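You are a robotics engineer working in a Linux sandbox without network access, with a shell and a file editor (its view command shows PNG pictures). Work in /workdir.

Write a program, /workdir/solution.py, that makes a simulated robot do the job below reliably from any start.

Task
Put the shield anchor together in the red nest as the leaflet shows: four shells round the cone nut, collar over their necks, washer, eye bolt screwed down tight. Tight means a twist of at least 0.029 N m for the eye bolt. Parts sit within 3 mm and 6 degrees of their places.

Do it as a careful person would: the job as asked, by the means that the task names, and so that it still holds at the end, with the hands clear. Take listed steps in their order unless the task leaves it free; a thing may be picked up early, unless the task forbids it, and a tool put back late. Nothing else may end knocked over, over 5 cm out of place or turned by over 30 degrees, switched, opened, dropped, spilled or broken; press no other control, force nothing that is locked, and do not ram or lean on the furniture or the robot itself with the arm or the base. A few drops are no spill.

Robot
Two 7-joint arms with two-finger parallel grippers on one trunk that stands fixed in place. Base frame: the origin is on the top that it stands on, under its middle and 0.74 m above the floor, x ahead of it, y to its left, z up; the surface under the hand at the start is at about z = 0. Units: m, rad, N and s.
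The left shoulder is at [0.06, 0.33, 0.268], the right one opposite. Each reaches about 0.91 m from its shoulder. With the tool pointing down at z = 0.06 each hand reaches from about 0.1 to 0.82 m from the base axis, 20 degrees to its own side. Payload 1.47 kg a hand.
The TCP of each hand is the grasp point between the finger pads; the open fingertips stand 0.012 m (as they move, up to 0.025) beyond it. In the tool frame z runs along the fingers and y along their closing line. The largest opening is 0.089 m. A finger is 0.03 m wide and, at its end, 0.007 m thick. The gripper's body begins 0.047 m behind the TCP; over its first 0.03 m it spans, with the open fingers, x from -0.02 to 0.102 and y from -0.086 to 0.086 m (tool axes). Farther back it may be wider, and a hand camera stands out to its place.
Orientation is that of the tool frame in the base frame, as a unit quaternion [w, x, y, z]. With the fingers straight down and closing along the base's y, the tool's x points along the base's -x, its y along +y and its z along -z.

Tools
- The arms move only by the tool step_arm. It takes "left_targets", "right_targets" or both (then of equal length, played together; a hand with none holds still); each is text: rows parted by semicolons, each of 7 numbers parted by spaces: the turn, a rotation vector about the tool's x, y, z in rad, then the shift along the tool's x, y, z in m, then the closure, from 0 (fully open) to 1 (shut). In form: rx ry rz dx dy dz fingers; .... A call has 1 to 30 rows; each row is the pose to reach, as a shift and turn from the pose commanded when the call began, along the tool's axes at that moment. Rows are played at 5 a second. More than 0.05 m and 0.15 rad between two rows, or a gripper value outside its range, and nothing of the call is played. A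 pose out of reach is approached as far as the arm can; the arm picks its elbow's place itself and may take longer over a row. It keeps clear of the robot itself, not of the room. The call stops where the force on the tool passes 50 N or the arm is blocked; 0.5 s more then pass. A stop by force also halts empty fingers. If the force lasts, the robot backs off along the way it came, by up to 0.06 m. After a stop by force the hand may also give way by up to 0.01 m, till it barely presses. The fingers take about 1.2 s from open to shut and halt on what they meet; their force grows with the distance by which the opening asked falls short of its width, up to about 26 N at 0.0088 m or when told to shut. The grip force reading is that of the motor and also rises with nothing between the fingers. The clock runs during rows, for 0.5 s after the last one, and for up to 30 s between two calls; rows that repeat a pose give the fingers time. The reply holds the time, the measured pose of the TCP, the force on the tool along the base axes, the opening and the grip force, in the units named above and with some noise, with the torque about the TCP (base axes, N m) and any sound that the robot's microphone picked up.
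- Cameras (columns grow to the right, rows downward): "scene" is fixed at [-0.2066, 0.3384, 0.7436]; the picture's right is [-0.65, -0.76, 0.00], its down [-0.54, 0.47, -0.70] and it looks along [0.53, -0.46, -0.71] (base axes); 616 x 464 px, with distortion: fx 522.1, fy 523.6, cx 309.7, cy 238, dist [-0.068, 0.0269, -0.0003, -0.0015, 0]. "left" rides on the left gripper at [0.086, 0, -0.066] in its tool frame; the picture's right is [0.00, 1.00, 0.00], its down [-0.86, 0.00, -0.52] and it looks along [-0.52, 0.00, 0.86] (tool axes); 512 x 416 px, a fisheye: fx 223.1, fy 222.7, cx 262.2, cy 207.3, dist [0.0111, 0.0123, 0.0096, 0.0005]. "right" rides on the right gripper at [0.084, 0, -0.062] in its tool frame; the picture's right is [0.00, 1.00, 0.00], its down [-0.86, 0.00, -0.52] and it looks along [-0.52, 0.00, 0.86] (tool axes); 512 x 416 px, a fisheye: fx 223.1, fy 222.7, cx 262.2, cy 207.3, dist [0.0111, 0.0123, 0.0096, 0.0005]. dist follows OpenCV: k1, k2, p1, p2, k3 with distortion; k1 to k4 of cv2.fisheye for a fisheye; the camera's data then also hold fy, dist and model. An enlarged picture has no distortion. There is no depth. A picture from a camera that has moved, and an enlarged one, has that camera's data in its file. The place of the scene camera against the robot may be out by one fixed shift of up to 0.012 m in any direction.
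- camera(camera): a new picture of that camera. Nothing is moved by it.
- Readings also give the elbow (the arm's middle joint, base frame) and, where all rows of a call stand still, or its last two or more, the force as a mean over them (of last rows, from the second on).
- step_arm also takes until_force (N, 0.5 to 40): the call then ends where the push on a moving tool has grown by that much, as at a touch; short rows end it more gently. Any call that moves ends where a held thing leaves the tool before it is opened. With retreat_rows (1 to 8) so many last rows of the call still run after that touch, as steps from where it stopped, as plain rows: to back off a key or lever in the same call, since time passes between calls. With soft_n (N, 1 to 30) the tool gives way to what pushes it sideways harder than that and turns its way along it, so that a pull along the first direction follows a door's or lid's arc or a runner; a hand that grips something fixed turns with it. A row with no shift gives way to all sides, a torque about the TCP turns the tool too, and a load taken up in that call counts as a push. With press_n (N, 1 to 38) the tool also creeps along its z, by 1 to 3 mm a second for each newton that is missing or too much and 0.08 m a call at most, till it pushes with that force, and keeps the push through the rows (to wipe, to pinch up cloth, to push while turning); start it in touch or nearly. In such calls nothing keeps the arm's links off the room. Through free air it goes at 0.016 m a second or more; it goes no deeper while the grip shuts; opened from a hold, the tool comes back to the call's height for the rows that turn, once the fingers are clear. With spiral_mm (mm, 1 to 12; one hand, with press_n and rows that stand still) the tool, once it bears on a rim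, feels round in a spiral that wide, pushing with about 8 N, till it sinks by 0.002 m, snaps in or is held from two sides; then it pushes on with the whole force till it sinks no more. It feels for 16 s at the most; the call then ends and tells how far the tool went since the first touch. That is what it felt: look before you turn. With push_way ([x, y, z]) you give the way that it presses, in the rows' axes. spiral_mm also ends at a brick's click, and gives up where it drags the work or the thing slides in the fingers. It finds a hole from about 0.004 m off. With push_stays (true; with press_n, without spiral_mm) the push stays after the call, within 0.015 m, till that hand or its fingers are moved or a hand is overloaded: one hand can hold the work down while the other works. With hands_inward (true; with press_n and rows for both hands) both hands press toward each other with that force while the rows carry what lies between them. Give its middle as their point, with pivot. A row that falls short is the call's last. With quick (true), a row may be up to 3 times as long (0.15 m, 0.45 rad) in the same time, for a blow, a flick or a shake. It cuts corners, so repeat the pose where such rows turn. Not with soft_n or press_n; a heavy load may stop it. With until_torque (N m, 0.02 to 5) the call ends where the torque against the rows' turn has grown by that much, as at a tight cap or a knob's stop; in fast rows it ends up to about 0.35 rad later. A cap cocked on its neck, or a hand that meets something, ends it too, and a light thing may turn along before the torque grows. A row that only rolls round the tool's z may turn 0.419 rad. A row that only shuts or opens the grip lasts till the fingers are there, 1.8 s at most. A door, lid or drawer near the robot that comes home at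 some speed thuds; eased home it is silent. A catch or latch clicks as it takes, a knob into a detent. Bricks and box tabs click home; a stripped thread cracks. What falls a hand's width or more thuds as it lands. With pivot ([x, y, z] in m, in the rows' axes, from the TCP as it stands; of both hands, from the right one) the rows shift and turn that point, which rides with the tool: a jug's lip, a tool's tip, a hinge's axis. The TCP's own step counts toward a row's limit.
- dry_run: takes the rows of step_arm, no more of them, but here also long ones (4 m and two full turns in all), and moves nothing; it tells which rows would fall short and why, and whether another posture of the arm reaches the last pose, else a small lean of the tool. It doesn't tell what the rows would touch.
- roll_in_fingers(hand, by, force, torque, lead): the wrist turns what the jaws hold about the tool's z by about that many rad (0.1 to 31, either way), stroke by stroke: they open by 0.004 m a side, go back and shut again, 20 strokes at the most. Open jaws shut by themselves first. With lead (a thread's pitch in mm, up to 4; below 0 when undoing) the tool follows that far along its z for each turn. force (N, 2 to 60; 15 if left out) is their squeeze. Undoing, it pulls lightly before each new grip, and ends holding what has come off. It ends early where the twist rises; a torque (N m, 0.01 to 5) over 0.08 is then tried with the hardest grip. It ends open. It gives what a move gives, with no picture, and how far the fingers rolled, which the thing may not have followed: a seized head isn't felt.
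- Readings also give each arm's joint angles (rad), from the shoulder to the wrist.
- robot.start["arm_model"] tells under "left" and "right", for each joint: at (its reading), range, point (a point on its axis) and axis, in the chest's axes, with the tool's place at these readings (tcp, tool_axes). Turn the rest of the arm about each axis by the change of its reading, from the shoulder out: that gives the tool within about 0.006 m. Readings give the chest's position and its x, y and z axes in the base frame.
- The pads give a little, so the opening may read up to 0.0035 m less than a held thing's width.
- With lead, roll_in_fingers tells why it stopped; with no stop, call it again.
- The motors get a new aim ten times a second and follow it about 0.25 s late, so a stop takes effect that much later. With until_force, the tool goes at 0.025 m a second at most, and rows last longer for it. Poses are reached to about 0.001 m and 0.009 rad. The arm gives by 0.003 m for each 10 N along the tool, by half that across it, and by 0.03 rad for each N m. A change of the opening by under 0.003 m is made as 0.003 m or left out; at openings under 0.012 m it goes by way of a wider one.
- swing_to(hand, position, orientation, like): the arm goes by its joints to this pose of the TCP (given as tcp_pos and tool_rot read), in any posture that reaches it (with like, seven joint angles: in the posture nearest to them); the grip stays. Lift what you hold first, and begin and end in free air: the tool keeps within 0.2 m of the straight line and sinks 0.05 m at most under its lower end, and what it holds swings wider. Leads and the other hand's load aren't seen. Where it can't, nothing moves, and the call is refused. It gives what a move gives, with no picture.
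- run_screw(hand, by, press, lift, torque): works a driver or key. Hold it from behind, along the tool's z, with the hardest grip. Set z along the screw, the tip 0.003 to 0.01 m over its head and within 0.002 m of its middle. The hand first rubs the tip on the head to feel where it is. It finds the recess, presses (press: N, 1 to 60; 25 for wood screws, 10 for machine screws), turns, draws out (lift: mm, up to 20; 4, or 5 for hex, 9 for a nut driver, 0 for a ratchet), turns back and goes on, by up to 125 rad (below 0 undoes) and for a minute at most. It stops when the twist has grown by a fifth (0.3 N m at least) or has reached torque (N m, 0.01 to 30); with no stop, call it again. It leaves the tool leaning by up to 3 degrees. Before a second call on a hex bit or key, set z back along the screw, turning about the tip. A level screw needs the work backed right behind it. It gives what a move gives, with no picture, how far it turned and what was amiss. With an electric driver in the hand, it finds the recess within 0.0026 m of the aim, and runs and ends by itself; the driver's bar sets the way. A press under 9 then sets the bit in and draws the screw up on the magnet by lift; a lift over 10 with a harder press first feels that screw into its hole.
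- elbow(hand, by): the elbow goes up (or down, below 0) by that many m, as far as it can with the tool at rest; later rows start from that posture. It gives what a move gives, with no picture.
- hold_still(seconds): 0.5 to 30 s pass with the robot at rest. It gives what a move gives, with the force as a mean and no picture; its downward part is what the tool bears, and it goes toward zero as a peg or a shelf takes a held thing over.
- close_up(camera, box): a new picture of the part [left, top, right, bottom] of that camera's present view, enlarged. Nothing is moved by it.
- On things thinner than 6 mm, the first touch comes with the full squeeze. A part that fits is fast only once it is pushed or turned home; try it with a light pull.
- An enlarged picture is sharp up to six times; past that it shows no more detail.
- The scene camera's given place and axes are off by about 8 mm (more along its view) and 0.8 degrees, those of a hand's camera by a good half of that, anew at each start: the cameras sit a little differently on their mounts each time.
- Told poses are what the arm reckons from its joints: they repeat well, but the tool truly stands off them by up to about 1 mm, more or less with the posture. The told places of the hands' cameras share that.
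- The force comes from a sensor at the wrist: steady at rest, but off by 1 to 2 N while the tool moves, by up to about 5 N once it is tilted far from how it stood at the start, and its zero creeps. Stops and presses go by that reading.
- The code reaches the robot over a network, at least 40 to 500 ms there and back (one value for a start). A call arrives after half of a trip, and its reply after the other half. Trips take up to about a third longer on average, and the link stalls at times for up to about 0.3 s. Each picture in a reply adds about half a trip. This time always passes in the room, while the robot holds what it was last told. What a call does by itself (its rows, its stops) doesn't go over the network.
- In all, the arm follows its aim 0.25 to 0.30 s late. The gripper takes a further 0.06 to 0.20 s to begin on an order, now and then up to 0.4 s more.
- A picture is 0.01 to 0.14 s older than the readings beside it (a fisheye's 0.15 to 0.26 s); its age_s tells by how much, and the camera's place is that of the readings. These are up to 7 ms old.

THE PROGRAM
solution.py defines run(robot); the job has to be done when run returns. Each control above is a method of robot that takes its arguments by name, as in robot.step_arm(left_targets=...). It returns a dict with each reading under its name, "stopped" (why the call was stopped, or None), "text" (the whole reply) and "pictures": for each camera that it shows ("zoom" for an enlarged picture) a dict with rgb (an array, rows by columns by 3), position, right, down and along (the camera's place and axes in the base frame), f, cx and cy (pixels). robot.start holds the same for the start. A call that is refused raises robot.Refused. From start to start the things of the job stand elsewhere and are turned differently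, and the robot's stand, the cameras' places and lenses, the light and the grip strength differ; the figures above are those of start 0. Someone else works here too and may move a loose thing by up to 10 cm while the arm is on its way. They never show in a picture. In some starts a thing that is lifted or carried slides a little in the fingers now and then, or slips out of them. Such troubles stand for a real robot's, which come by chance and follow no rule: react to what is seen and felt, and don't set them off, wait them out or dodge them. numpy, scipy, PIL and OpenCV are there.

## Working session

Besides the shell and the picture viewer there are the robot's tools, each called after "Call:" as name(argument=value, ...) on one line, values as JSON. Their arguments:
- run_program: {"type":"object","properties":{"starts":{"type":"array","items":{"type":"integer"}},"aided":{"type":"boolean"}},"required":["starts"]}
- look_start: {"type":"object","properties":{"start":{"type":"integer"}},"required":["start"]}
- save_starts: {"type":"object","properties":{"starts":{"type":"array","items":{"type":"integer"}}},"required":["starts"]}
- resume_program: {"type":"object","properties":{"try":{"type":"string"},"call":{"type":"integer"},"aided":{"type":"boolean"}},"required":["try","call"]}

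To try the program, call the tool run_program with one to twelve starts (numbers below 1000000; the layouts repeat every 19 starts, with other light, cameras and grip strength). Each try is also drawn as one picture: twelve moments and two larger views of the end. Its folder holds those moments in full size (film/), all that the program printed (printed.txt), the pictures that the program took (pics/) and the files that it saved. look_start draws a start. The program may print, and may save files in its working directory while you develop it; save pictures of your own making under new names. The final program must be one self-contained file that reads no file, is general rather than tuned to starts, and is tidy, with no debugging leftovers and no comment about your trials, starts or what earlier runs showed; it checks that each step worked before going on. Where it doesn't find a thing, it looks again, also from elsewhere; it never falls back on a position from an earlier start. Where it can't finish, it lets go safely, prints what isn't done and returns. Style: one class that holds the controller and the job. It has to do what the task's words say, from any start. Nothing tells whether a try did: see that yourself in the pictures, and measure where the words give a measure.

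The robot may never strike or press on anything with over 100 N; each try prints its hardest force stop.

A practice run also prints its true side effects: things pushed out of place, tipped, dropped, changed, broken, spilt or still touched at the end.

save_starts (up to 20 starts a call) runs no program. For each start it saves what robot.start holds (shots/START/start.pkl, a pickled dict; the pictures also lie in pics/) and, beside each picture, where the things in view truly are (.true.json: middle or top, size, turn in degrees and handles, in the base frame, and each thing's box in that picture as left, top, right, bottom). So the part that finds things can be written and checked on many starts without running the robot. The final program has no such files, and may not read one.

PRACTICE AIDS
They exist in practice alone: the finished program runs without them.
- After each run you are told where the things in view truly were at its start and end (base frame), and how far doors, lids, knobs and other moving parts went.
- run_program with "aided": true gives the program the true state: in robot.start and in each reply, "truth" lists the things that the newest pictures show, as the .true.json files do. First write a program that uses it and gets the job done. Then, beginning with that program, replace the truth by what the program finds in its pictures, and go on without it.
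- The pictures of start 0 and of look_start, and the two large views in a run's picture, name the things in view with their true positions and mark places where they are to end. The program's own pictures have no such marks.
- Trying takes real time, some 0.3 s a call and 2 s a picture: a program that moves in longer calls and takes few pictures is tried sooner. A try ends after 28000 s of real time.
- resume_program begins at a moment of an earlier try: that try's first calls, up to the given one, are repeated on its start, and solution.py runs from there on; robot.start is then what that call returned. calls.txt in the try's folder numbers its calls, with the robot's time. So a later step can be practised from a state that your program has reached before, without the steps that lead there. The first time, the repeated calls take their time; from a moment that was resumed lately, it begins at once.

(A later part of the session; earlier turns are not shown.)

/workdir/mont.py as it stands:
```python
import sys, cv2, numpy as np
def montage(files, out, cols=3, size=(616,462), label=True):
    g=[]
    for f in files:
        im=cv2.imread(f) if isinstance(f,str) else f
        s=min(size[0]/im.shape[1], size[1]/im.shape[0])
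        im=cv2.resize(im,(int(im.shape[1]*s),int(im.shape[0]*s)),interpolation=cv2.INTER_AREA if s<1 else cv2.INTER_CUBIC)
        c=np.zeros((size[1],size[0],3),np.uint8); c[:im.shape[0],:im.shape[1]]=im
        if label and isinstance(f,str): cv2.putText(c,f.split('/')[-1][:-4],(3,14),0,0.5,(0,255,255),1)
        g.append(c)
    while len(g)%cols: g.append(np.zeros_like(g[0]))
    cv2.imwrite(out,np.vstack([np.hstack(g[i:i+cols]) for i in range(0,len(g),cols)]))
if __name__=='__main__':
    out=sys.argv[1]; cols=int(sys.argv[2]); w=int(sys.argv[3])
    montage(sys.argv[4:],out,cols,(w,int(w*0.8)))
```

```bash
cd /workdir; cut -c1-700 runs/005_start2/printed.txt | grep -v '^left_\|^chest' | head -40; ls runs/005_start2/pics; cat runs/005_start2/calls.txt; cd runs/005_start2/pics; python3 /workdir/mont.py /workdir/v/a.png 3 600 00[1-9]*.png
```

```text
/workdir/runs/005_start2 True 3.13.15 (main, Aug  5 2026, 12:25:43) [GCC 15.3.0] 2
move 1.9764420986175537 [-0.0001  0.0002  0.0001] []
t: 1.5
right_tcp_pos: [0.4199, 0.0002, 0.2001]
right_tool_rot: [0.0, -0.001, 1.0, 0.0]
right_wrist_force: [0.2, 0.3, 0.0]
right_ft_torque: [-0.03, 0.03, 0.0]
right_gripper_width: 0.0887
right_finger_force: 0.0
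right_joint angles: [0.571, 0.091, 0.176, 2.018, -0.017, 1.035, -2.388]
right_elbow: [0.1211, -0.28, 0.5551]
right joints allow a turn about the tool's z of: [5.411, -0.698]
{'stopped': None, 't': 1.5, 'left_tcp_pos': [0.3876, 0.2538, 0.2964], 'left_tool_rot': [0.001, -0.003, 1.0, 0.0], 'left_wrist_force': [0.1, 0.0, 0.0], 'left_ft_torque': [-0.01, 0.01, -0.01], 'left_gripper_width': 0.0887, 'left_finger_force': 0.0, 'left_joint angles': [1.393, -0.833, -0.815, 2.265, -0.571, 1.527, -2.337], 'left_elbow': [0.0641, 0.526, 0.492], 'right_tcp_pos': [0.4199, 0.0002, 0.2001], 'right_tool_rot': [0.0, -0.001, 1.0, 0.0], 'right_wrist_force': [0.2, 0.3, 0.0], 'right_ft_torque': [-0.03, 0.03, 0.0], 'right_gripper_width': 0.0887, 'right_finger_force': 0.0, 'right_joint angles': [0.571, 0.091, 0.176, 2.018, -0.017, 1.035, -2.388], 'right_elbow': [0.1211, -0.28, 0.5551], "ri
cam 0.9605388641357422 taken dict_keys(['stopped', 'text', 'taken', 'pictures'])
zoom 0.9941680431365967 3.39 times; it has an f, cx and cy of its own dict_keys(['stopped', 'text', '3.39 times; it has an f, cx and cy of its own', 'pictures']) {'position': array([ 0.3329, -0.0005,  0.2661]), 'right': array([-2.1e-03,  1.0e+00,  2.0e-04]), 'down': array([0.8553, 0.0017, 0.5182]), 'along': array([ 0.5182,  0.0012, -0.8553]), 'f': 757.1, 'cx': 265.8, 'cy': 732.1, 'age_s': 0.246, 'rgb': (512, 512, 3)}
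zoom 0.8177402019500732 0.54 times; it has an f, cx and cy of its own dict_keys(['stopped', 'text', '0.54 times; it has an f, cx and cy of its own', 'pictures']) {'position': array([ 0.3329, -0.0005,  0.2662]), 'right': array([-2.1e-03,  1.0e+00,  2.0e-04]), 'down': array([0.8552, 0.0017, 0.5182]), 'along': array([ 0.5182,  0.0012, -0.8552]), 'f': 119.4, 'cx': 255.8, 'cy': 255.8, 'age_s': 0.234, 'rgb': (512, 512, 3)}
dry 1.5734546184539795 {'stopped': None, 'text': 'right hand would fall short: row 3, 4 (row 3: joint 7 at its end (1 is at the shoulder); short by 0.001 m and 0.471 rad; no clear posture reaches the last pose from here; it does with the tool turned by [0.035, 0.367, -0.367] rad about the base axes)', 'right hand would fall short': 'row 3, 4 (row 3: joint 7 at its end (1 is at the shoulder); short by 0.001 m and 0.471 rad; no clear posture reaches the last pose from here; it does with the tool turned by [0.035, 0.367, -0.367] rad about the base axes)', 'pictures': {}}
swing 7.402208089828491 {'stopped': None, 'text': 't: 8.8\nleft_tcp_pos: [0.3877, 0.2537, 0.2965]\nleft_tool_rot: [0.001, -0.003, 1.0, 0.0]\nleft_wrist_force: [0.1, 0.0, 0.0]\nleft_ft_torque: [0.0, 0.01, 0.0]\nleft_gripper_width: 0.0887\nleft_finger_force: 0.1\nleft_joint angles: [1.393, -0.833, -0.815, 2.265, -0.571, 1.527, -2.337]\nleft_elbow: [0.0641, 0.526, 0.492]\nright_tcp_pos: [0.3498, -0.0506, 0.2002]\nright_tool_rot: [0.001, -0.48, 0.877, 0.0]\nright_wrist_force: [-0.1, 0.2, 0.1]\nright_ft_torque: [-0.02, -0.02, 0.0]\nright_gripper_width: 0.0887\nright_finger_force: 0.1\nright_joint angles: [-0.639, -0.689, 1.215, 2.285, 0.688, 1.225, 2.353]\nright_elbow: [-0.0488, -0.1879, 0.5062]\
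hold 1.2728497982025146 {'stopped': None, 'text': 't: 10.0\nleft_tcp_pos: [0.3877, 0.2537, 0.2965]\nleft_tool_rot: [0.001, -0.003, 1.0, 0.0]\nleft_wrist_force: [0.0, -0.1, 0.0]\nleft_mean force: [-0.01, -0.03, -0.03]\nleft_ft_torque: [0.02, 0.0, 0.0]\nleft_gripper_width: 0.0887\nleft_finger_force: 0.0\nleft_joint angles: [1.393, -0.833, -0.815, 2.265, -0.571, 1.527, -2.337]\nleft_elbow: [0.0641, 0.526, 0.492]\nright_tcp_pos: [0.3498, -0.0504, 0.2004]\nright_tool_rot: [0.002, -0.481, 0.877, 0.001]\nright_wrist_force: [-0.1, -0.1, 0.0]\nright_mean force: [-0.02, 0.0, 0.03]\nright_ft_torque: [0.02, -0.02, 0.0]\nright_gripper_width: 0.0887\nright_finger_force: 0.1\nright_joint angles: [-0.637, -
000_left.json
000_left.png
000_right.json
000_right.png
000_scene.json
000_scene.png
002_right.json
002_right.png
003_zoom.json
003_zoom.png
004_zoom.json
004_zoom.png
1 1.5 s step_arm
2 1.7 s camera
3 2.0 s close_up
4 2.3 s close_up
5 2.6 s dry_run
6 8.8 s swing_to
7 10.0 s hold_still
```

View /workdir/v/a.png

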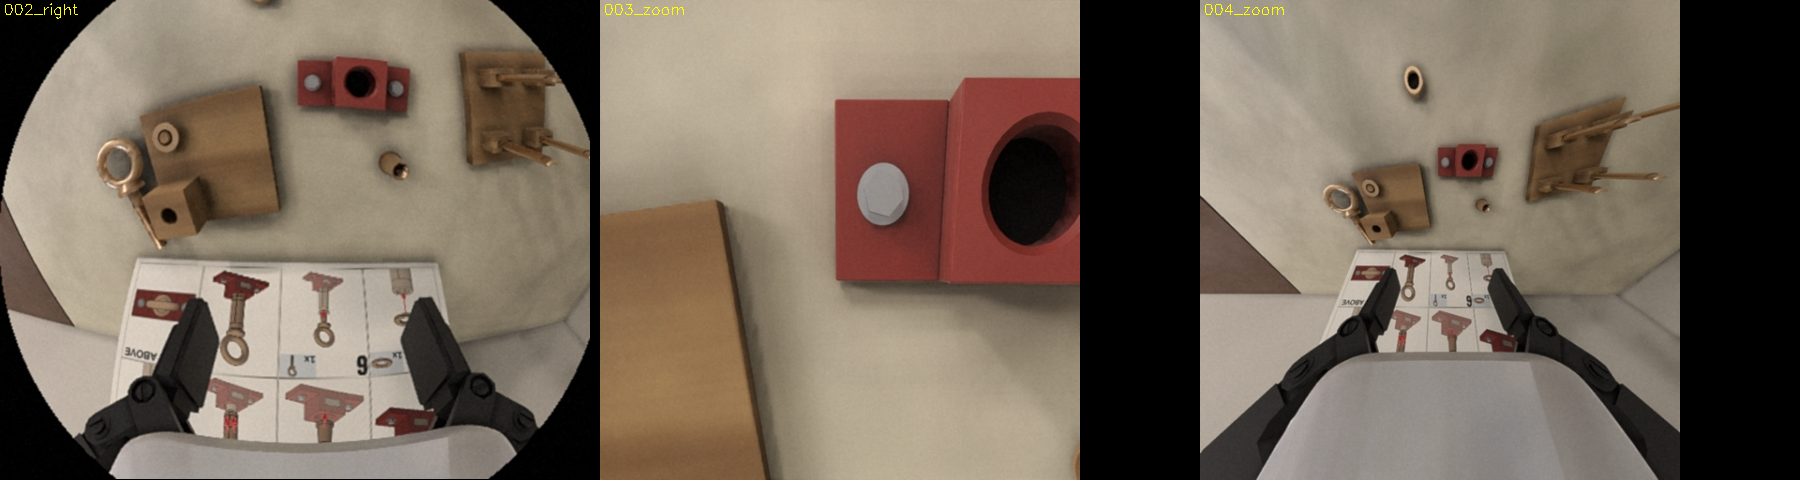

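```bash
cd /workdir; mkdir -p dev; cat > dev/base.py <<'EOF'
import numpy as np, cv2, os, time, pickle, sys, json
from scipy.spatial.transform import Rotation as Rot
np.set_printoptions(precision=4, suppress=True, linewidth=200)
def Rq(q): return Rot.from_quat([q[1],q[2],q[3],q[0]]).as_matrix()
def qR(R):
    x,y,z,w=Rot.from_matrix(R).as_quat(); return [float(w),float(x),float(y),float(z)]
def rv(w): return Rot.from_rotvec(w).as_matrix()
def rz(a): return rv([0,0,a])
def down(yaw, tilt=0):
    R=np.array([[-1,0,0],[0,1,0],[0,0,-1.]])
    return rz(yaw)@R@rv([0,tilt,0])
def camR(p): 
    M=np.array([p['right'],p['down'],p['along']]).T
    u,_,vt=np.linalg.svd(M); return u@vt
def project(p, X):
    c=(np.atleast_2d(X)-p['position'])@camR(p)
    if p.get('model')=='fisheye':
        r=np.hypot(c[:,0],c[:,1]); th=np.arctan2(r,c[:,2]); k=p['dist']
        td=th*(1+k[0]*th**2+k[1]*th**4+k[2]*th**6+k[3]*th**8)
        s=td/np.maximum(r,1e-9); x,y=c[:,0]*s,c[:,1]*s
    else:
        x,y=c[:,0]/c[:,2],c[:,1]/c[:,2]
        if 'dist' in p:
            k1,k2,p1,p2,k3=p['dist']; r2=x*x+y*y; g=1+k1*r2+k2*r2**2+k3*r2**3
            x,y=x*g+2*p1*x*y+p2*(r2+2*x*x), y*g+p1*(r2+2*y*y)+2*p2*x*y
    return np.stack([p['f']*x+p['cx'],p.get('fy',p['f'])*y+p['cy']],1)
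def rays(p, uv):
    uv=np.atleast_2d(np.array(uv,float))
    x=(uv[:,0]-p['cx'])/p['f']; y=(uv[:,1]-p['cy'])/p.get('fy',p['f'])
    if p.get('model')=='fisheye':
        td=np.hypot(x,y); th=td.copy(); k=p['dist']
        for _ in range(10): th=td/(1+k[0]*th**2+k[1]*th**4+k[2]*th**6+k[3]*th**8)
        s=np.sin(th)/np.maximum(td,1e-9); c=np.stack([x*s,y*s,np.cos(th)],1)
    else:
        if 'dist' in p:
            xy=cv2.undistortPoints(np.stack([x,y],1)[:,None],np.eye(3),np.array(p['dist']))[:,0]; x,y=xy[:,0],xy[:,1]
        c=np.stack([x,y,np.ones_like(x)],1)
    return c@camR(p).T
def onplane(p,uv,z):
    d=rays(p,uv); return p['position']+d*((z-p['position'][2])/d[:,2])[:,None]
class Dev:
    def __init__(s, robot):
        s.r=robot; s.st=dict(robot.start); s.g={'left':0,'right':0}; s.n=0; s.cam={}
        for h in ('left','right'):
            if h in robot.start.get('pictures',{}): s.setcam(h,robot.start['pictures'][h])
    def setcam(s,h,p):
        P,R=s.pose(h); s.cam[h]=dict({k:v for k,v in p.items() if k!='rgb'}, tp=R.T@(p['position']-P), tR=R.T@camR(p))
    def upd(s,r):
        s.st.update(r); return r
    def pose(s,h): return np.array(s.st[h+'_tcp_pos']), Rq(s.st[h+'_tool_rot'])
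    def rows(s,h,rows,**k):
        r=s.upd(s.r.step_arm(**{h+'_targets':';'.join(' '.join('%.5f'%v for v in row) for row in rows)},**k))
        if r['stopped']: print('STOP',r['stopped'])
        return r
    def move(s,h,p,R=None,g=None,step=0.04,**k):
        p0,R0=s.pose(h)
        if R is None: R=R0
        if g is not None: s.g[h]=g
        d=R0.T@(np.array(p)-p0); w=Rot.from_matrix(R0.T@R).as_rotvec()
        n=int(max(np.linalg.norm(d)/step,np.linalg.norm(w)/0.14))+1
        rows=[list(w*k_/n)+list(d*k_/n)+[s.g[h]] for k_ in range(1,n+1)]
        if len(rows)<30 and 'until_force' not in k: rows.append(rows[-1])
        return s.rows(h,rows,**k)
    def grip(s,h,g,n=1):
        s.g[h]=g; return s.rows(h,[[0]*6+[g]]*n)
    def swing(s,h,p,R,**k): return s.upd(s.r.swing_to(hand=h,position=[float(v) for v in p],orientation=qR(R),**k))
    def save(s,name,p,h=None):
        d=dict(p); d['state']={k:v for k,v in s.st.items() if k not in('pictures','text')}; d['hand']=h
        pickle.dump(d,open(name+'.pkl','wb')); cv2.imwrite(name+'.png',p['rgb'][:,:,::-1]); return d
    def pic(s,h,name):
        p=s.r.camera(camera=h)['pictures'][h]
        if h!='scene': s.setcam(h,p)
        else: s.cam[h]=p
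        return s.save(name,p,h)
    def zoom(s,h,X,rad,name):
        if h not in s.cam: s.pic(h,'tmp')
        c=dict(s.cam[h])
        if h!='scene':
            P,R=s.pose(h); c['position']=P+R@c['tp']; M=R@c['tR']; c['right'],c['down'],c['along']=M.T
        u=project(c,X)[0]; w=c['f']*rad/np.linalg.norm(np.array(X)-c['position'])
        W,H=(616,464) if h=='scene' else (512,416)
        box=[int(max(0,u[0]-w)),int(max(0,u[1]-w)),int(min(W,u[0]+w)),int(min(H,u[1]+w))]
        return s.save(name,s.r.close_up(camera=h,box=box)['pictures']['zoom'],h)
    def show(s,h,tag=''):
        print(tag,'t',s.st['t'],h,s.st[h+'_tcp_pos'],'F',s.st[h+'_wrist_force'],'T',s.st[h+'_ft_torque'],'w',s.st[h+'_gripper_width'],'ff',s.st[h+'_finger_force'],'q',s.st[h+'_joint angles'])
EOF
python3 -c "
import sys; sys.path.insert(0,'dev')
from base import *
p=json.load(open('runs/005_start2/pics/002_right.json')); p={k:np.array(v) if isinstance(v,list) else v for k,v in p.items()}
print(onplane(p,[[311,72]],0.035))
"
cat > solution.py <<'EOF'
import sys; sys.path.insert(0,'/workdir/dev')
from base import *
def run(robot):
    d=Dev(robot); h='right'
    d.move('left',[0.3,0.5,0.3])
    N=np.array([0.345,0.043,0.035])
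    k=0
    for yaw,tilt,dz in [(0.5,0,0.06),(0,0,0.12),(0,0,0.05),(-1.0,0,0.09),(-2.0,0,0.07),(-3.0,0,0.09),(-1.57,-0.6,0.06),(-1.57,0.3,0.06)]:
        R=down(yaw,tilt); d.move(h,N-R[:,2]*(dz+0.02),R); d.show(h)
        d.zoom(h,N-[0,0,0.01],0.06,f'nest{k}'); d.zoom(h,N,0.03,f'bore{k}'); k+=1
    d.move(h,[0.3,0,0.16],down(0))
    for nm,X,rad in [('nut',[0.393,0.089,0.018],0.028),('collar',[0.22,-0.043,0.006],0.022),('washer',[0.358,-0.139,0.025],0.025),('bolt',[0.421,-0.2,0.017],0.085),('bh',[0.39,-0.101,0.029],0.095)]:
        X=np.array(X)
        for k,(yaw,tilt,dz) in enumerate([(0,0,0.07),(-1.3,0,0.07),(-0.6,0.25,0.07)]):
            R=down(yaw,tilt); d.move(h,X-R[:,2]*(dz+0.03),R); d.zoom(h,X,rad,f'{nm}{k}')
        d.move(h,X+[0,0,0.16],down(0))
    d.move(h,[0.3,-0.3,0.25],down(0))
    for k,g in enumerate([0,0.3,0.5,0.7,0.85,1.0]):
        d.grip(h,g); d.show(h); P,R=d.pose(h); d.zoom(h,P+R@[0,0,0.01],0.065 if g<0.4 else 0.04,f'fing{k}')
    h='left'
    X=np.array([0.284,0.189,0.106])
    for k,(yaw,tilt,dz) in enumerate([(0.25,0,0.06),(0.25,0.4,0.06),(-1.3,0,0.06),(-2.9,0,0.06)]):
        R=down(yaw,tilt); d.move(h,X+[0,0,dz],R); d.show(h); d.zoom(h,X,0.02,f'shtop{k}'); d.zoom(h,X-[0,0,0.04],0.05,f'sh{k}'); d.zoom(h,[0.309,0.228,0.04],0.095,f'shh{k}')
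EOF
```

```text
[[0.3172 0.0475 0.035 ]]
```

Call:
run_program(starts=[2])

```text
start 2: the program ran to its end; ended at 104 s after 90 calls; force stops 0; side effects: none; picture: runs/006_start2/film.png
truly, at the start (base frame, m): cone nut middle [0.393, 0.089, 0.018], turned -50.0 degrees; shield shell middle [0.269, 0.251, 0.06], turned -166.0 degrees; shield shell middle [0.284, 0.189, 0.06], turned -166.0 degrees; shield shell middle [0.334, 0.268, 0.06], turned -166.0 degrees; shield shell middle [0.35, 0.206, 0.06], turned -166.0 degrees; shield collar middle [0.22, -0.043, 0.006], turned -31.0 degrees; thick washer middle [0.358, -0.139, 0.025], turned -83.0 degrees; eye bolt middle [0.421, -0.2, 0.017], turned -73.0 degrees; shield anchor leaflet middle [0.618, -0.03, 0.133], turned -91.0 degrees; eye bolt holder middle [0.39, -0.101, 0.029], turned -83.0 degrees; shell holder middle [0.309, 0.228, 0.019], turned -76.0 degrees
truly, at the end (base frame, m): cone nut middle [0.393, 0.089, 0.018], turned -50.0 degrees; shield shell middle [0.268, 0.251, 0.06], turned -166.0 degrees; shield shell middle [0.284, 0.189, 0.06], turned -166.0 degrees; shield shell middle [0.334, 0.268, 0.06], turned -166.0 degrees; shield shell middle [0.349, 0.205, 0.06], turned -165.0 degrees; shield collar middle [0.22, -0.043, 0.006], turned -31.0 degrees; thick washer middle [0.358, -0.139, 0.025], turned -83.0 degrees; eye bolt middle [0.421, -0.2, 0.017], turned -73.0 degrees; shell holder middle [0.309, 0.228, 0.019], turned -76.0 degrees; eye bolt holder middle [0.39, -0.101, 0.029], turned -83.0 degrees; shield anchor leaflet middle [0.618, -0.03, 0.133], turned -91.0 degrees
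.2, 0.2] T [-0.04, -0.03, 0.0] w 0.0887 ff 0.0 q [0.667, 0.056, 0.253, 2.136, -0.019, 0.946, -2.204]
 t 9.0 right [0.3448, 0.0434, 0.1046] F [0.1, 0.2, 0.1] T [-0.03, 0.01, 0.0] w 0.0887 ff 0.0 q [0.668, 0.18, 0.257, 2.21, -0.068, 0.759, -2.176]
 t 12.2 right [0.3455, 0.0425, 0.1454] F [-0.2, 0.2, -0.1] T [-0.03, -0.02, 0.0] w 0.0887 ff 0.0 q [0.717, 0.103, 0.204, 2.173, -0.028, 0.867, -1.206]
 t 15.4 right [0.3449, 0.0436, 0.1251] F [0.1, 0.1, 0.0] T [-0.01, 0.01, 0.0] w 0.0887 ff 0.0 q [0.764, 0.14, 0.157, 2.189, -0.03, 0.817, -0.199]
 t 18.6 right [0.3451, 0.0426, 0.1453] F [0.3, 0.4, -0.2] T [-0.04, 0.04, 0.0] w 0.0887 ff 0.1 q [0.81, 0.099, 0.11, 2.175, -0.017, 0.866, 0.791]
 t 22.5 right [0.3467, 0.0899, 0.104] F [1.8, -0.1, 5.1] T [0.59, -0.04, -0.27] w 0.0887 ff 0.1 q [0.949, 0.696, 0.197, 1.428, -0.358, 1.574, -0.333]
 t 25.4 right [0.3429, 0.0174, 0.1094] F [0.2, -0.1, 0.1] T [-0.01, 0.03, 0.05] w 0.0887 ff 0.0 q [0.539, 0.01, 0.305, 2.477, 0.414, 0.473, -1.082]
 t 81.7 right [0.3004, -0.2995, 0.2494] F [0.4, 0.3, 0.2] T [-0.04, 0.06, -0.01] w 0.0887 ff 0.1 q [0.358, -0.866, -0.173, 2.655, -0.138, 1.342, -2.871]
 t 83.6 right [0.2995, -0.2995, 0.2494] F [0.3, 0.4, 0.2] T [-0.07, 0.06, 0.0] w 0.0619 ff 0.0 q [0.358, -0.871, -0.173, 2.658, -0.138, 1.346, -2.871]
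 t 85.3 right [0.2996, -0.2994, 0.2494] F [0.2, 0.3, 0.1] T [-0.05, 0.05, -0.01] w 0.0448 ff 0.0 q [0.358, -0.871, -0.173, 2.658, -0.138, 1.346, -2.871]
 t 86.9 right [0.2995, -0.2994, 0.2493] F [0.2, 0.2, 0.1] T [-0.04, 0.04, -0.01] w 0.0268 ff 0.1 q [0.358, -0.871, -0.173, 2.658, -0.138, 1.344, -2.871]
 t 88.6 right [0.2995, -0.2996, 0.2502] F [0.4, 0.2, 0.1] T [-0.03, 0.06, -0.01] w 0.0127 ff 0.0 q [0.358, -0.871, -0.173, 2.655, -0.138, 1.347, -2.871]
 t 90.0 right [0.2994, -0.2996, 0.2502] F [0.5, 0.3, 0.2] T [-0.04, 0.09, -0.01] w 0.0 ff 17.0 q [0.358, -0.871, -0.173, 2.655, -0.138, 1.347, -2.871]
 t 93.0 left [0.2833, 0.1887, 0.1663] F [0.0, 0.0, 0.4] T [0.0, 0.0, -0.01] w 0.0887 ff 0.0 q [1.286, -0.855, -0.686, 2.775, -0.545, 1.157, -1.857]
 t 95.7 left [0.2853, 0.1895, 0.1666] F [0.1, -0.2, 0.0] T [0.03, 0.02, -0.03] w 0.0887 ff 0.1 q [1.461, -0.707, -1.009, 2.566, -0.286, 1.286, -2.115]
 t 100.0 left [0.2832, 0.1882, 0.166] F [0.0, -0.4, 0.0] T [0.06, 0.0, -0.01] w 0.0887 ff 0.1 q [1.724, -1.264, -0.974, 2.721, -0.904, 1.51, -3.063]
 t 102.6 left [0.2823, 0.1871, 0.1672] F [0.3, -0.6, 0.2] T [0.08, 0.05, -0.01] w 0.0887 ff 0.1 q [2.286, -2.018, -0.904, 2.639, -1.192, 2.278, -3.06]
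```

```bash
cd /workdir/runs/006_start2; python3 /workdir/mont.py /workdir/v/a.png 4 450 nest?.png;  python3 /workdir/mont.py /workdir/v/b.png 5 380 nut?.png collar?.png washer?.png bolt?.png bh?.png; python3 /workdir/mont.py /workdir/v/c.png 6 330 shtop?.png sh?.png shh?.png fing?.png
```

```text
(no output)
```

View /workdir/v/a.png

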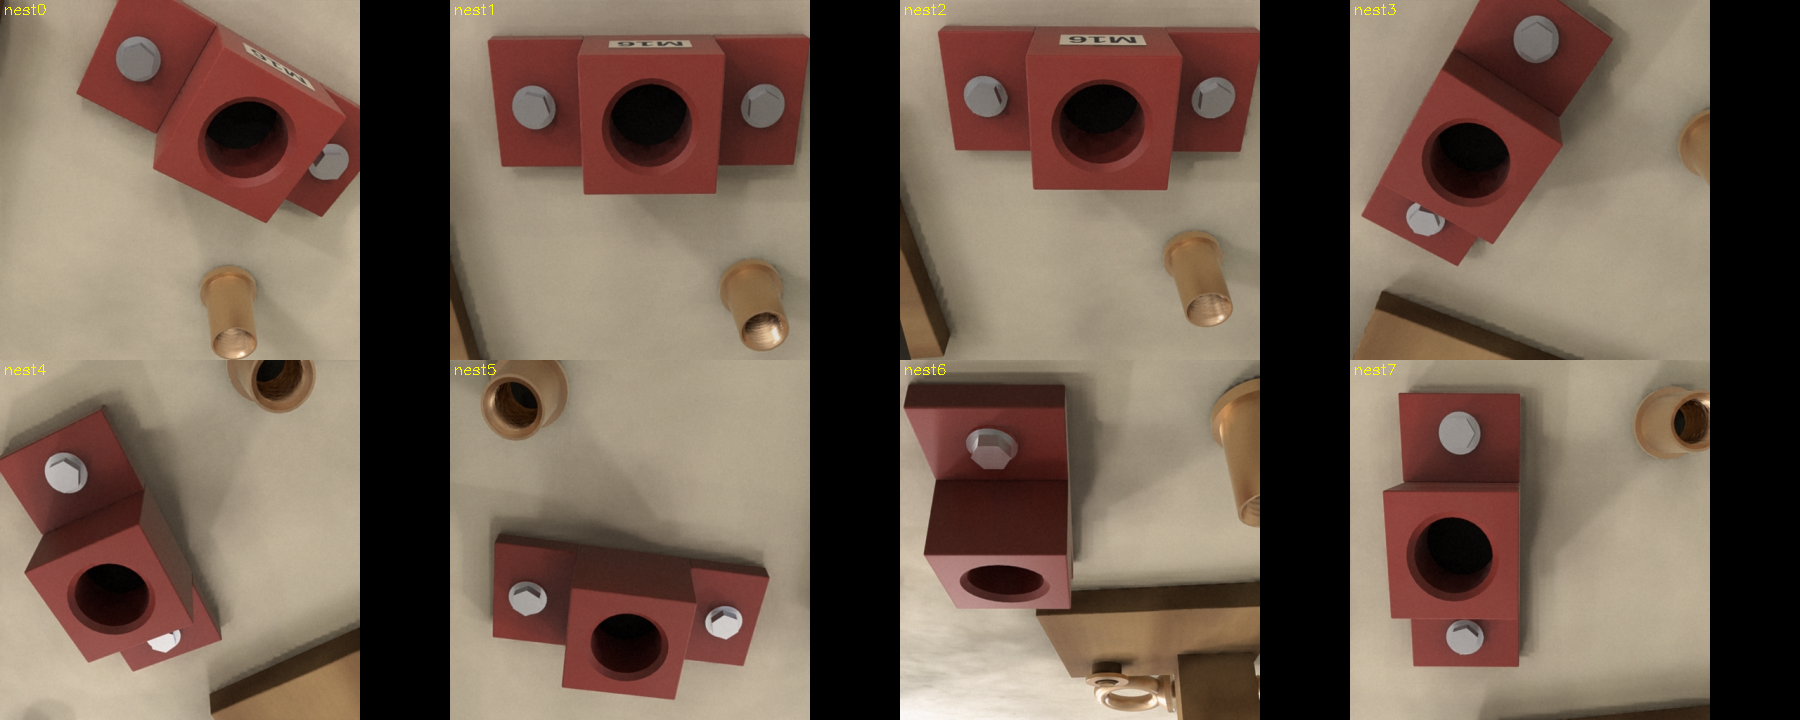

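View /workdir/v/b.png

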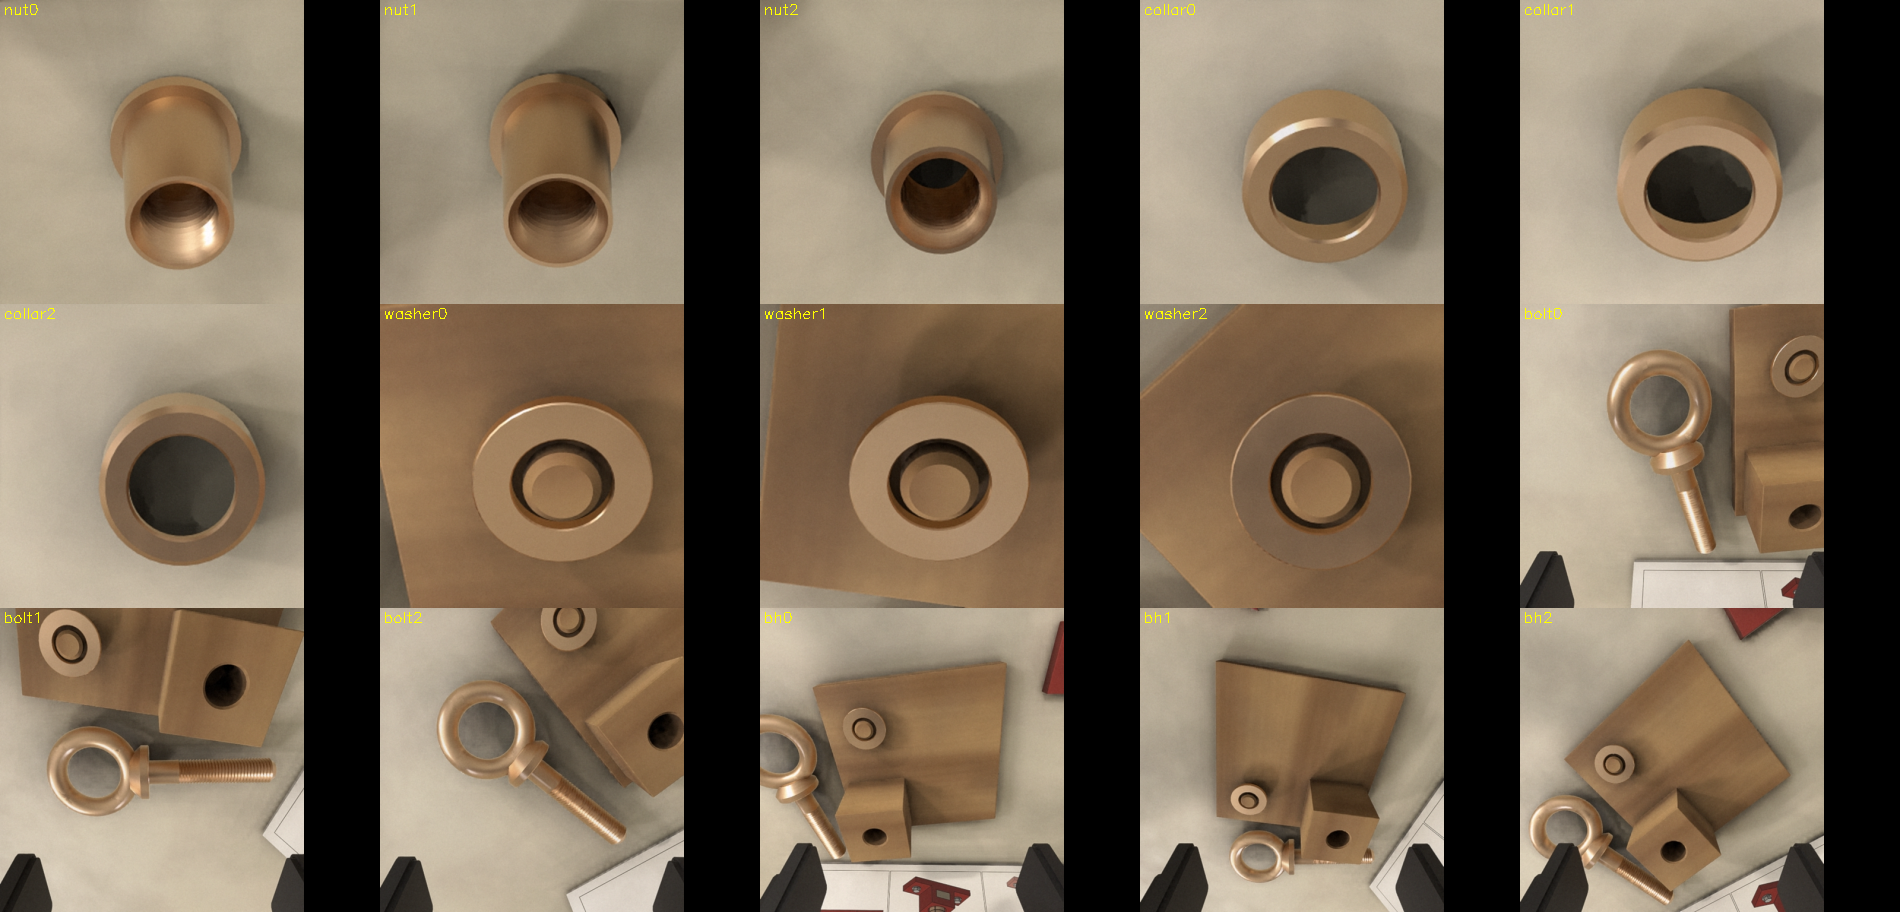

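View /workdir/v/c.png

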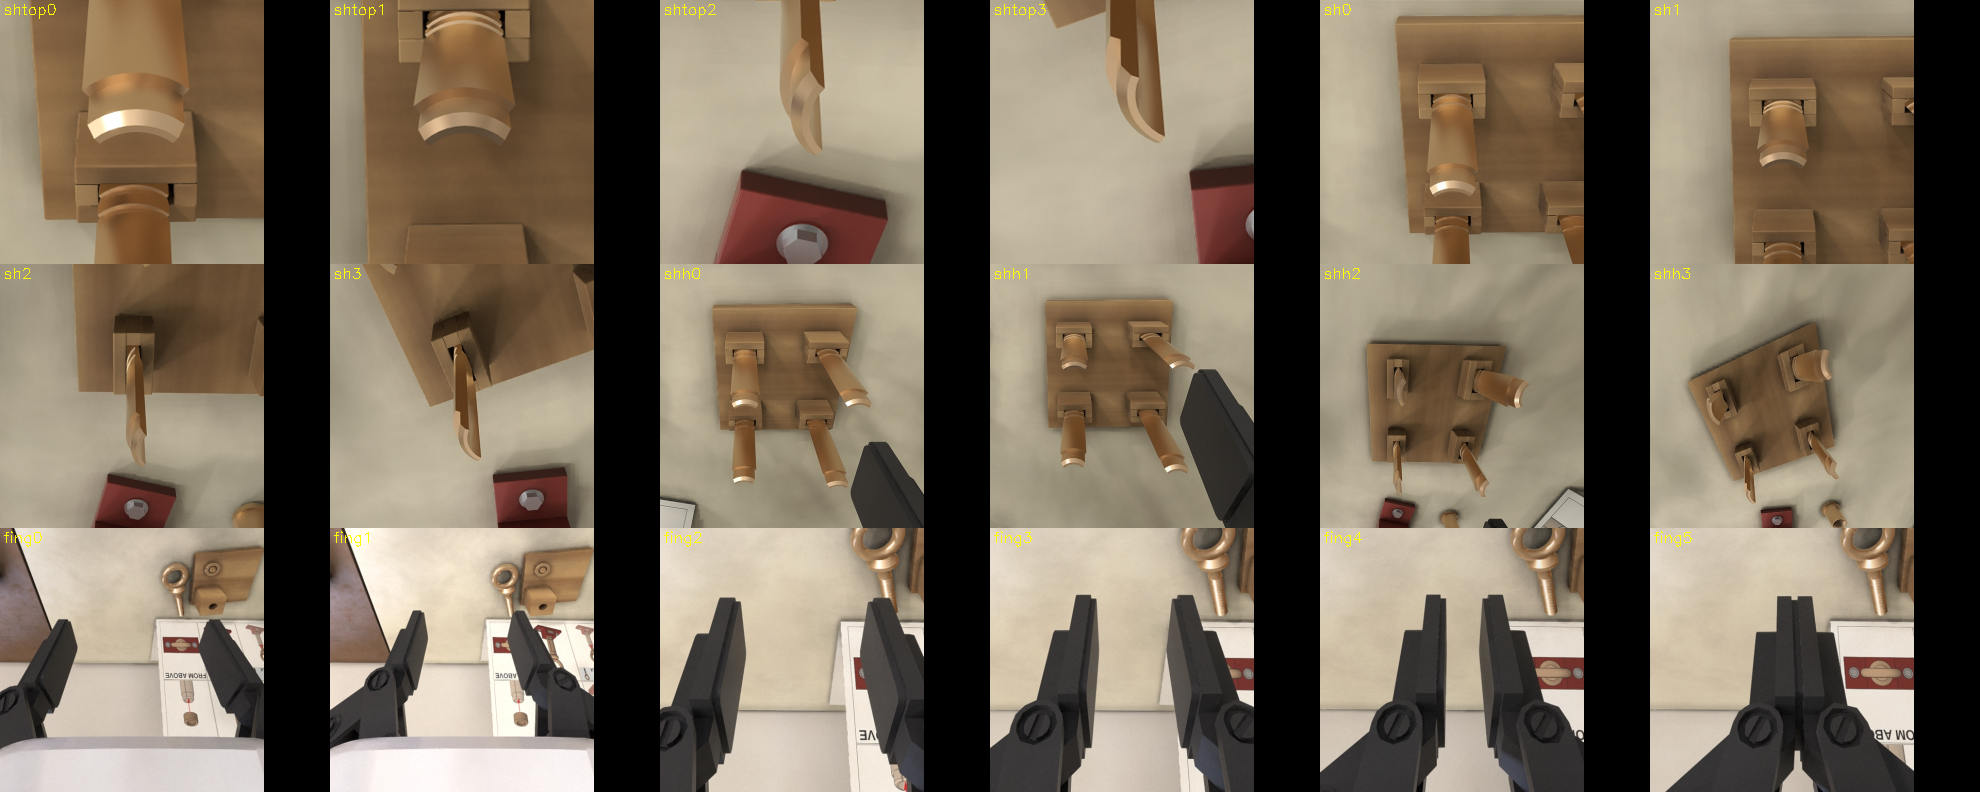

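```bash
cd /workdir; cat > dev/fit.py <<'EOF'
from base import *
from scipy.optimize import least_squares
MM=1e-3
class Shape:
    """edges in mm"""
    def __init__(s):
        s.P=[]; s.T=[]; s.r=[]; s.solids=[]
    def add(s,P,T,r=0):
        P=np.array(P,float); s.P.append(P); s.T.append(np.broadcast_to(T,P.shape)); s.r.append(np.broadcast_to(r,len(P))*1.0)
    def line(s,a,b,n=8,r=0):
        a,b=np.array(a,float),np.array(b,float); u=(np.arange(n)+.5)/n
        s.add(a+u[:,None]*(b-a),(b-a)/np.linalg.norm(b-a),r)
    def rod(s,z0,r0,z1,r1,n=8):
        u=(np.arange(n)+.5)/n
        for sg in (1,-1): s.line([0,0,z0],[0,0,z1],n,sg*(r0+u*(r1-r0)))
    def arc(s,r,z,n=32,half=np.pi,c=(0,0)):
        a=((np.arange(n)+.5)/n*2-1)*half
        s.add(np.stack([c[0]+r*np.cos(a),c[1]+r*np.sin(a),z+0*a],1),np.stack([-np.sin(a),np.cos(a),0*a],1))
    def box(s,lo,hi,n=8,skip=()):
        lo,hi=np.array(lo,float),np.array(hi,float)
        for ax in range(3):
            for i in (0,1):
                for j in (0,1):
                    a=lo.copy(); a[(ax+1)%3]=(lo,hi)[i][(ax+1)%3]; a[(ax+2)%3]=(lo,hi)[j][(ax+2)%3]; b=a.copy(); b[ax]=hi[ax]
                    if 'bottom' in skip and ax!=2 and a[2]==lo[2]: continue
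                    s.line(a,b,n if ax<2 else max(2,n//2))
        s.solids.append(lambda X:np.all((X>lo+.3)&(X<hi-.3),-1))
    def tube(s,z0,z1,ri,ro0,ro1=None):
        ro1=ro0 if ro1 is None else ro1
        def f(X):
            r=np.hypot(X[...,0],X[...,1]); u=(X[...,2]-z0)/(z1-z0)
            return (X[...,2]>z0+.2)&(X[...,2]<z1-.2)&(r>ri+.2)&(r<ro0+u*(ro1-ro0)-.2)
        s.solids.append(f)
    def done(s):
        s.P,s.T,s.r=np.vstack(s.P),np.vstack(s.T),np.concatenate(s.r); return s
    def outline(s,C):
        V=C-s.P; V=V-s.T*np.sum(V*s.T,1)[:,None]; L=np.linalg.norm(V,axis=1)[:,None]; V=V/L; k=s.r[:,None]/L
        return s.P+s.r[:,None]*(k*V+np.sqrt(np.maximum(1-k*k,0))*np.cross(s.T,V))
    def visible(s,C):
        P=s.outline(C); V=C-P; V/=np.linalg.norm(V,axis=1)[:,None]
        X=P[:,None]+V[:,None]*(0.6*1.16**np.arange(36))[None,:,None]
        hid=np.zeros(len(P),bool)
        for f in s.solids: hid|=f(X).any(1)
        return ~hid
def feat(rgb):
    L=np.log(cv2.GaussianBlur(rgb.astype(np.float32),(0,0),0.8)+20)
    return np.dstack([L.mean(2),2.0*(L[...,0]-L[...,1]),2.0*(L[...,1]-L[...,2])])
def cam(v,off):
    c=dict(v); R=camR(v); c['position']=v['position']+R@off[:3]*MM; c['right'],c['down'],c['along']=(R@rv(off[3:]*0.01)).T; return c
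def edges(F,uv,n,rng):
    s=np.arange(-rng-1,rng+1.01,0.5); t=np.stack([-n[:,1],n[:,0]],1)
    prof=0
    for k in (-2,0,2):
        q=(uv[:,None]+n[:,None]*s[None,:,None]+k*t[:,None]).astype(np.float32)
        prof=prof+cv2.remap(F,q[...,0],q[...,1],cv2.INTER_LINEAR,borderMode=cv2.BORDER_REPLICATE)/3
    g=np.linalg.norm(prof[:,2:]-prof[:,:-2],axis=2); s=s[1:-1]
    pk=(g[:,1:-1]>=g[:,:-2])&(g[:,1:-1]>=g[:,2:])
    sc=pk*np.sqrt(g[:,1:-1])*np.exp(-0.7*(s[1:-1]/rng)**2); i=sc.argmax(1)+1; k=np.arange(len(i))
    a,b,c=g[k,i-1],g[k,i],g[k,i+1]
    return s[i]+0.25*(a-c)/np.minimum(a-2*b+c,-1e-6), b*pk.any(1)
def fit(views,model,x0,ranges=(20,12,8,5,3,3),prior=None,fixed=()):
    """model(x,view)->(shape,p,R,camoff); x dict"""
    x=dict(x0); keys=[k for k in x if k not in fixed]
    for v in views:
        if 'F' not in v: v['F']=feat(v['rgb'])
    def pts(x,v):
        S,p,R,off=model(x,v); c=cam(v,off); C=R.T@(c['position']-p)/MM
        P=S.outline(C); return S,C,project(c,P@R.T*MM+p),project(c,(P+0.1*S.T)@R.T*MM+p)
    for rng in ranges:
        obs=[]
        for v in views:
            S,C,uv,u2=pts(x,v); t=u2-uv; t/=np.linalg.norm(t,axis=1)[:,None]; n=np.stack([t[:,1],-t[:,0]],1)
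            H,W=v['F'].shape[:2]
            ok=S.visible(C)&(uv>3).all(1)&(uv[:,0]<W-4)&(uv[:,1]<H-4)
            if not ok.any(): obs.append((ok,np.zeros((0,2)),np.zeros((0,2)),np.zeros(0))); continue
            d,g=edges(v['F'],uv[ok],n[ok],rng)
            obs.append((ok,uv[ok]+d[:,None]*n[ok],n[ok],np.clip((g-0.015)/0.06,0,1)))
        def res(z):
            xx=dict(x); xx.update(zip(keys,z))
            r=[np.sum((pts(xx,v)[2][ok]-q)*n,1) for v,(ok,q,n,w) in zip(views,obs)]
            return np.concatenate(r)
        z=np.array([x[k] for k in keys],float); w=np.concatenate([o[3] for o in obs])
        r0=res(z); J=np.stack([(res(z+1e-3*e)-r0)/1e-3 for e in np.eye(len(z))],1); dz=np.zeros(len(z))
        pw=np.array([1/(prior or {}).get(k,1e3)**2 for k in keys]); z0=np.array([x0[k] for k in keys],float)
        for it in range(12):
            r=r0+J@dz; ww=w/(1+(r/max(0.7,rng/5))**2)
            A=J.T@(J*ww[:,None])+np.diag(pw)
            dz=np.linalg.solve(A,-J.T@(ww*r0)-pw*(z-z0))
        x.update(zip(keys,z+dz))
    print('rms',np.sqrt(np.sum(ww*r*r)/ww.sum()),'inl',np.mean((abs(r)<1.5)&(w>0.2)))
    sd=np.sqrt(np.diag(np.linalg.inv(A)))
    print(' '.join('%s=%.2f(%.2f)'%(k,x[k],s) for k,s in zip(keys,sd)))
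    ims=[]
    for v in views:
        S,C,uv,_=pts(x,v); im=np.ascontiguousarray(v['rgb'][:,:,::-1])
        for u in uv[S.visible(C)]: cv2.circle(im,(int(u[0]*16),int(u[1]*16)),20,(0,255,0),-1,cv2.LINE_AA,4)
        ims.append(im)
    return x,ims
def load(d,names): return [pickle.load(open(f'/workdir/runs/{d}/{n}.pkl','rb')) for n in names]
OFF=['c0','c1','c2','c3','c4','c5']
def off(x): return np.array([x[k] for k in OFF])
EOF
cat > dev/m_nest.py <<'EOF'
from fit import *
sys.path.insert(0,'/workdir'); from mont import montage
V=load('006_start2',[f'nest{k}' for k in range(8)]+[f'bore{k}' for k in range(8)])
def model(x,v):
    S=Shape(); a,b,H,L,h=x['a'],x['b'],x['H'],x['L'],x['h']
    S.box([-a,-b,h],[a,b,H],10,skip=['bottom']); S.box([-a,-L,0],[a,L,h],10); S.solids=S.solids
    top=S.solids[0]; S.solids[0]=lambda X:top(X)&(np.hypot(X[...,0],X[...,1])>x['rb']+.2+np.maximum(0,X[...,2]-H+x['cd']))
    S.arc(x['rc'],H); S.arc(x['rb'],H-x['cd'])
    return S.done(),np.array([x['x'],x['y'],x['z']])*MM,rz(np.radians(x['yaw'])),off(x)
x=dict(x=320,y=47,z=0,yaw=0,a=22,b=22,H=35,L=52,h=8,rc=15.5,rb=13.5,cd=2,**{k:0 for k in OFF})
x,ims=fit(V[:8],model,x,(40,30,30,20,20,12,8),fixed=['rc','rb','cd'],prior={**{k:1 for k in OFF},'z':0.3})
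x,ims=fit(V[:8],model,x,(12,8,8,5,5,3,3))
x,ims=fit(V,model,x,(8,5,5,3,3))
montage(ims[:8],'/workdir/v/a.png',4,(480,480))
pickle.dump(x,open('/workdir/dev/nest.pkl','wb'))
EOF
cd dev; python3 m_nest.py
```

```text
rms 0.9198690012490452 inl 0.7995626822157434
x=314.01(0.03) y=45.93(0.07) z=-1.02(0.10) yaw=-1.48(0.13) a=22.26(0.02) b=22.36(0.03) H=37.14(0.10) L=54.94(0.05) h=8.51(0.10) c0=-1.29(0.21) c1=-5.12(0.09) c2=-1.27(0.17) c3=-0.36(0.04) c4=-1.61(0.12) c5=2.09(0.19)
rms 0.50540162810383 inl 0.9059766763848397
x=314.50(0.06) y=45.76(0.08) z=-0.50(0.14) yaw=-1.19(0.14) a=21.95(0.04) b=22.02(0.05) H=36.71(0.12) L=54.13(0.11) h=8.48(0.11) rc=15.45(0.04) rb=13.06(0.03) cd=1.89(0.06) c0=-1.85(0.23) c1=-4.63(0.12) c2=1.37(0.35) c3=-0.11(0.06) c4=-1.29(0.13) c5=1.69(0.21)
rms 0.5633782082373435 inl 0.8619631901840491
x=314.47(0.04) y=45.29(0.06) z=-0.25(0.10) yaw=-0.31(0.11) a=21.94(0.03) b=22.05(0.03) H=36.90(0.09) L=54.16(0.08) h=8.66(0.10) rc=15.46(0.03) rb=13.14(0.02) cd=2.00(0.04) c0=-3.48(0.18) c1=-4.49(0.09) c2=1.01(0.24) c3=-0.16(0.05) c4=-0.41(0.11) c5=0.52(0.16)
```

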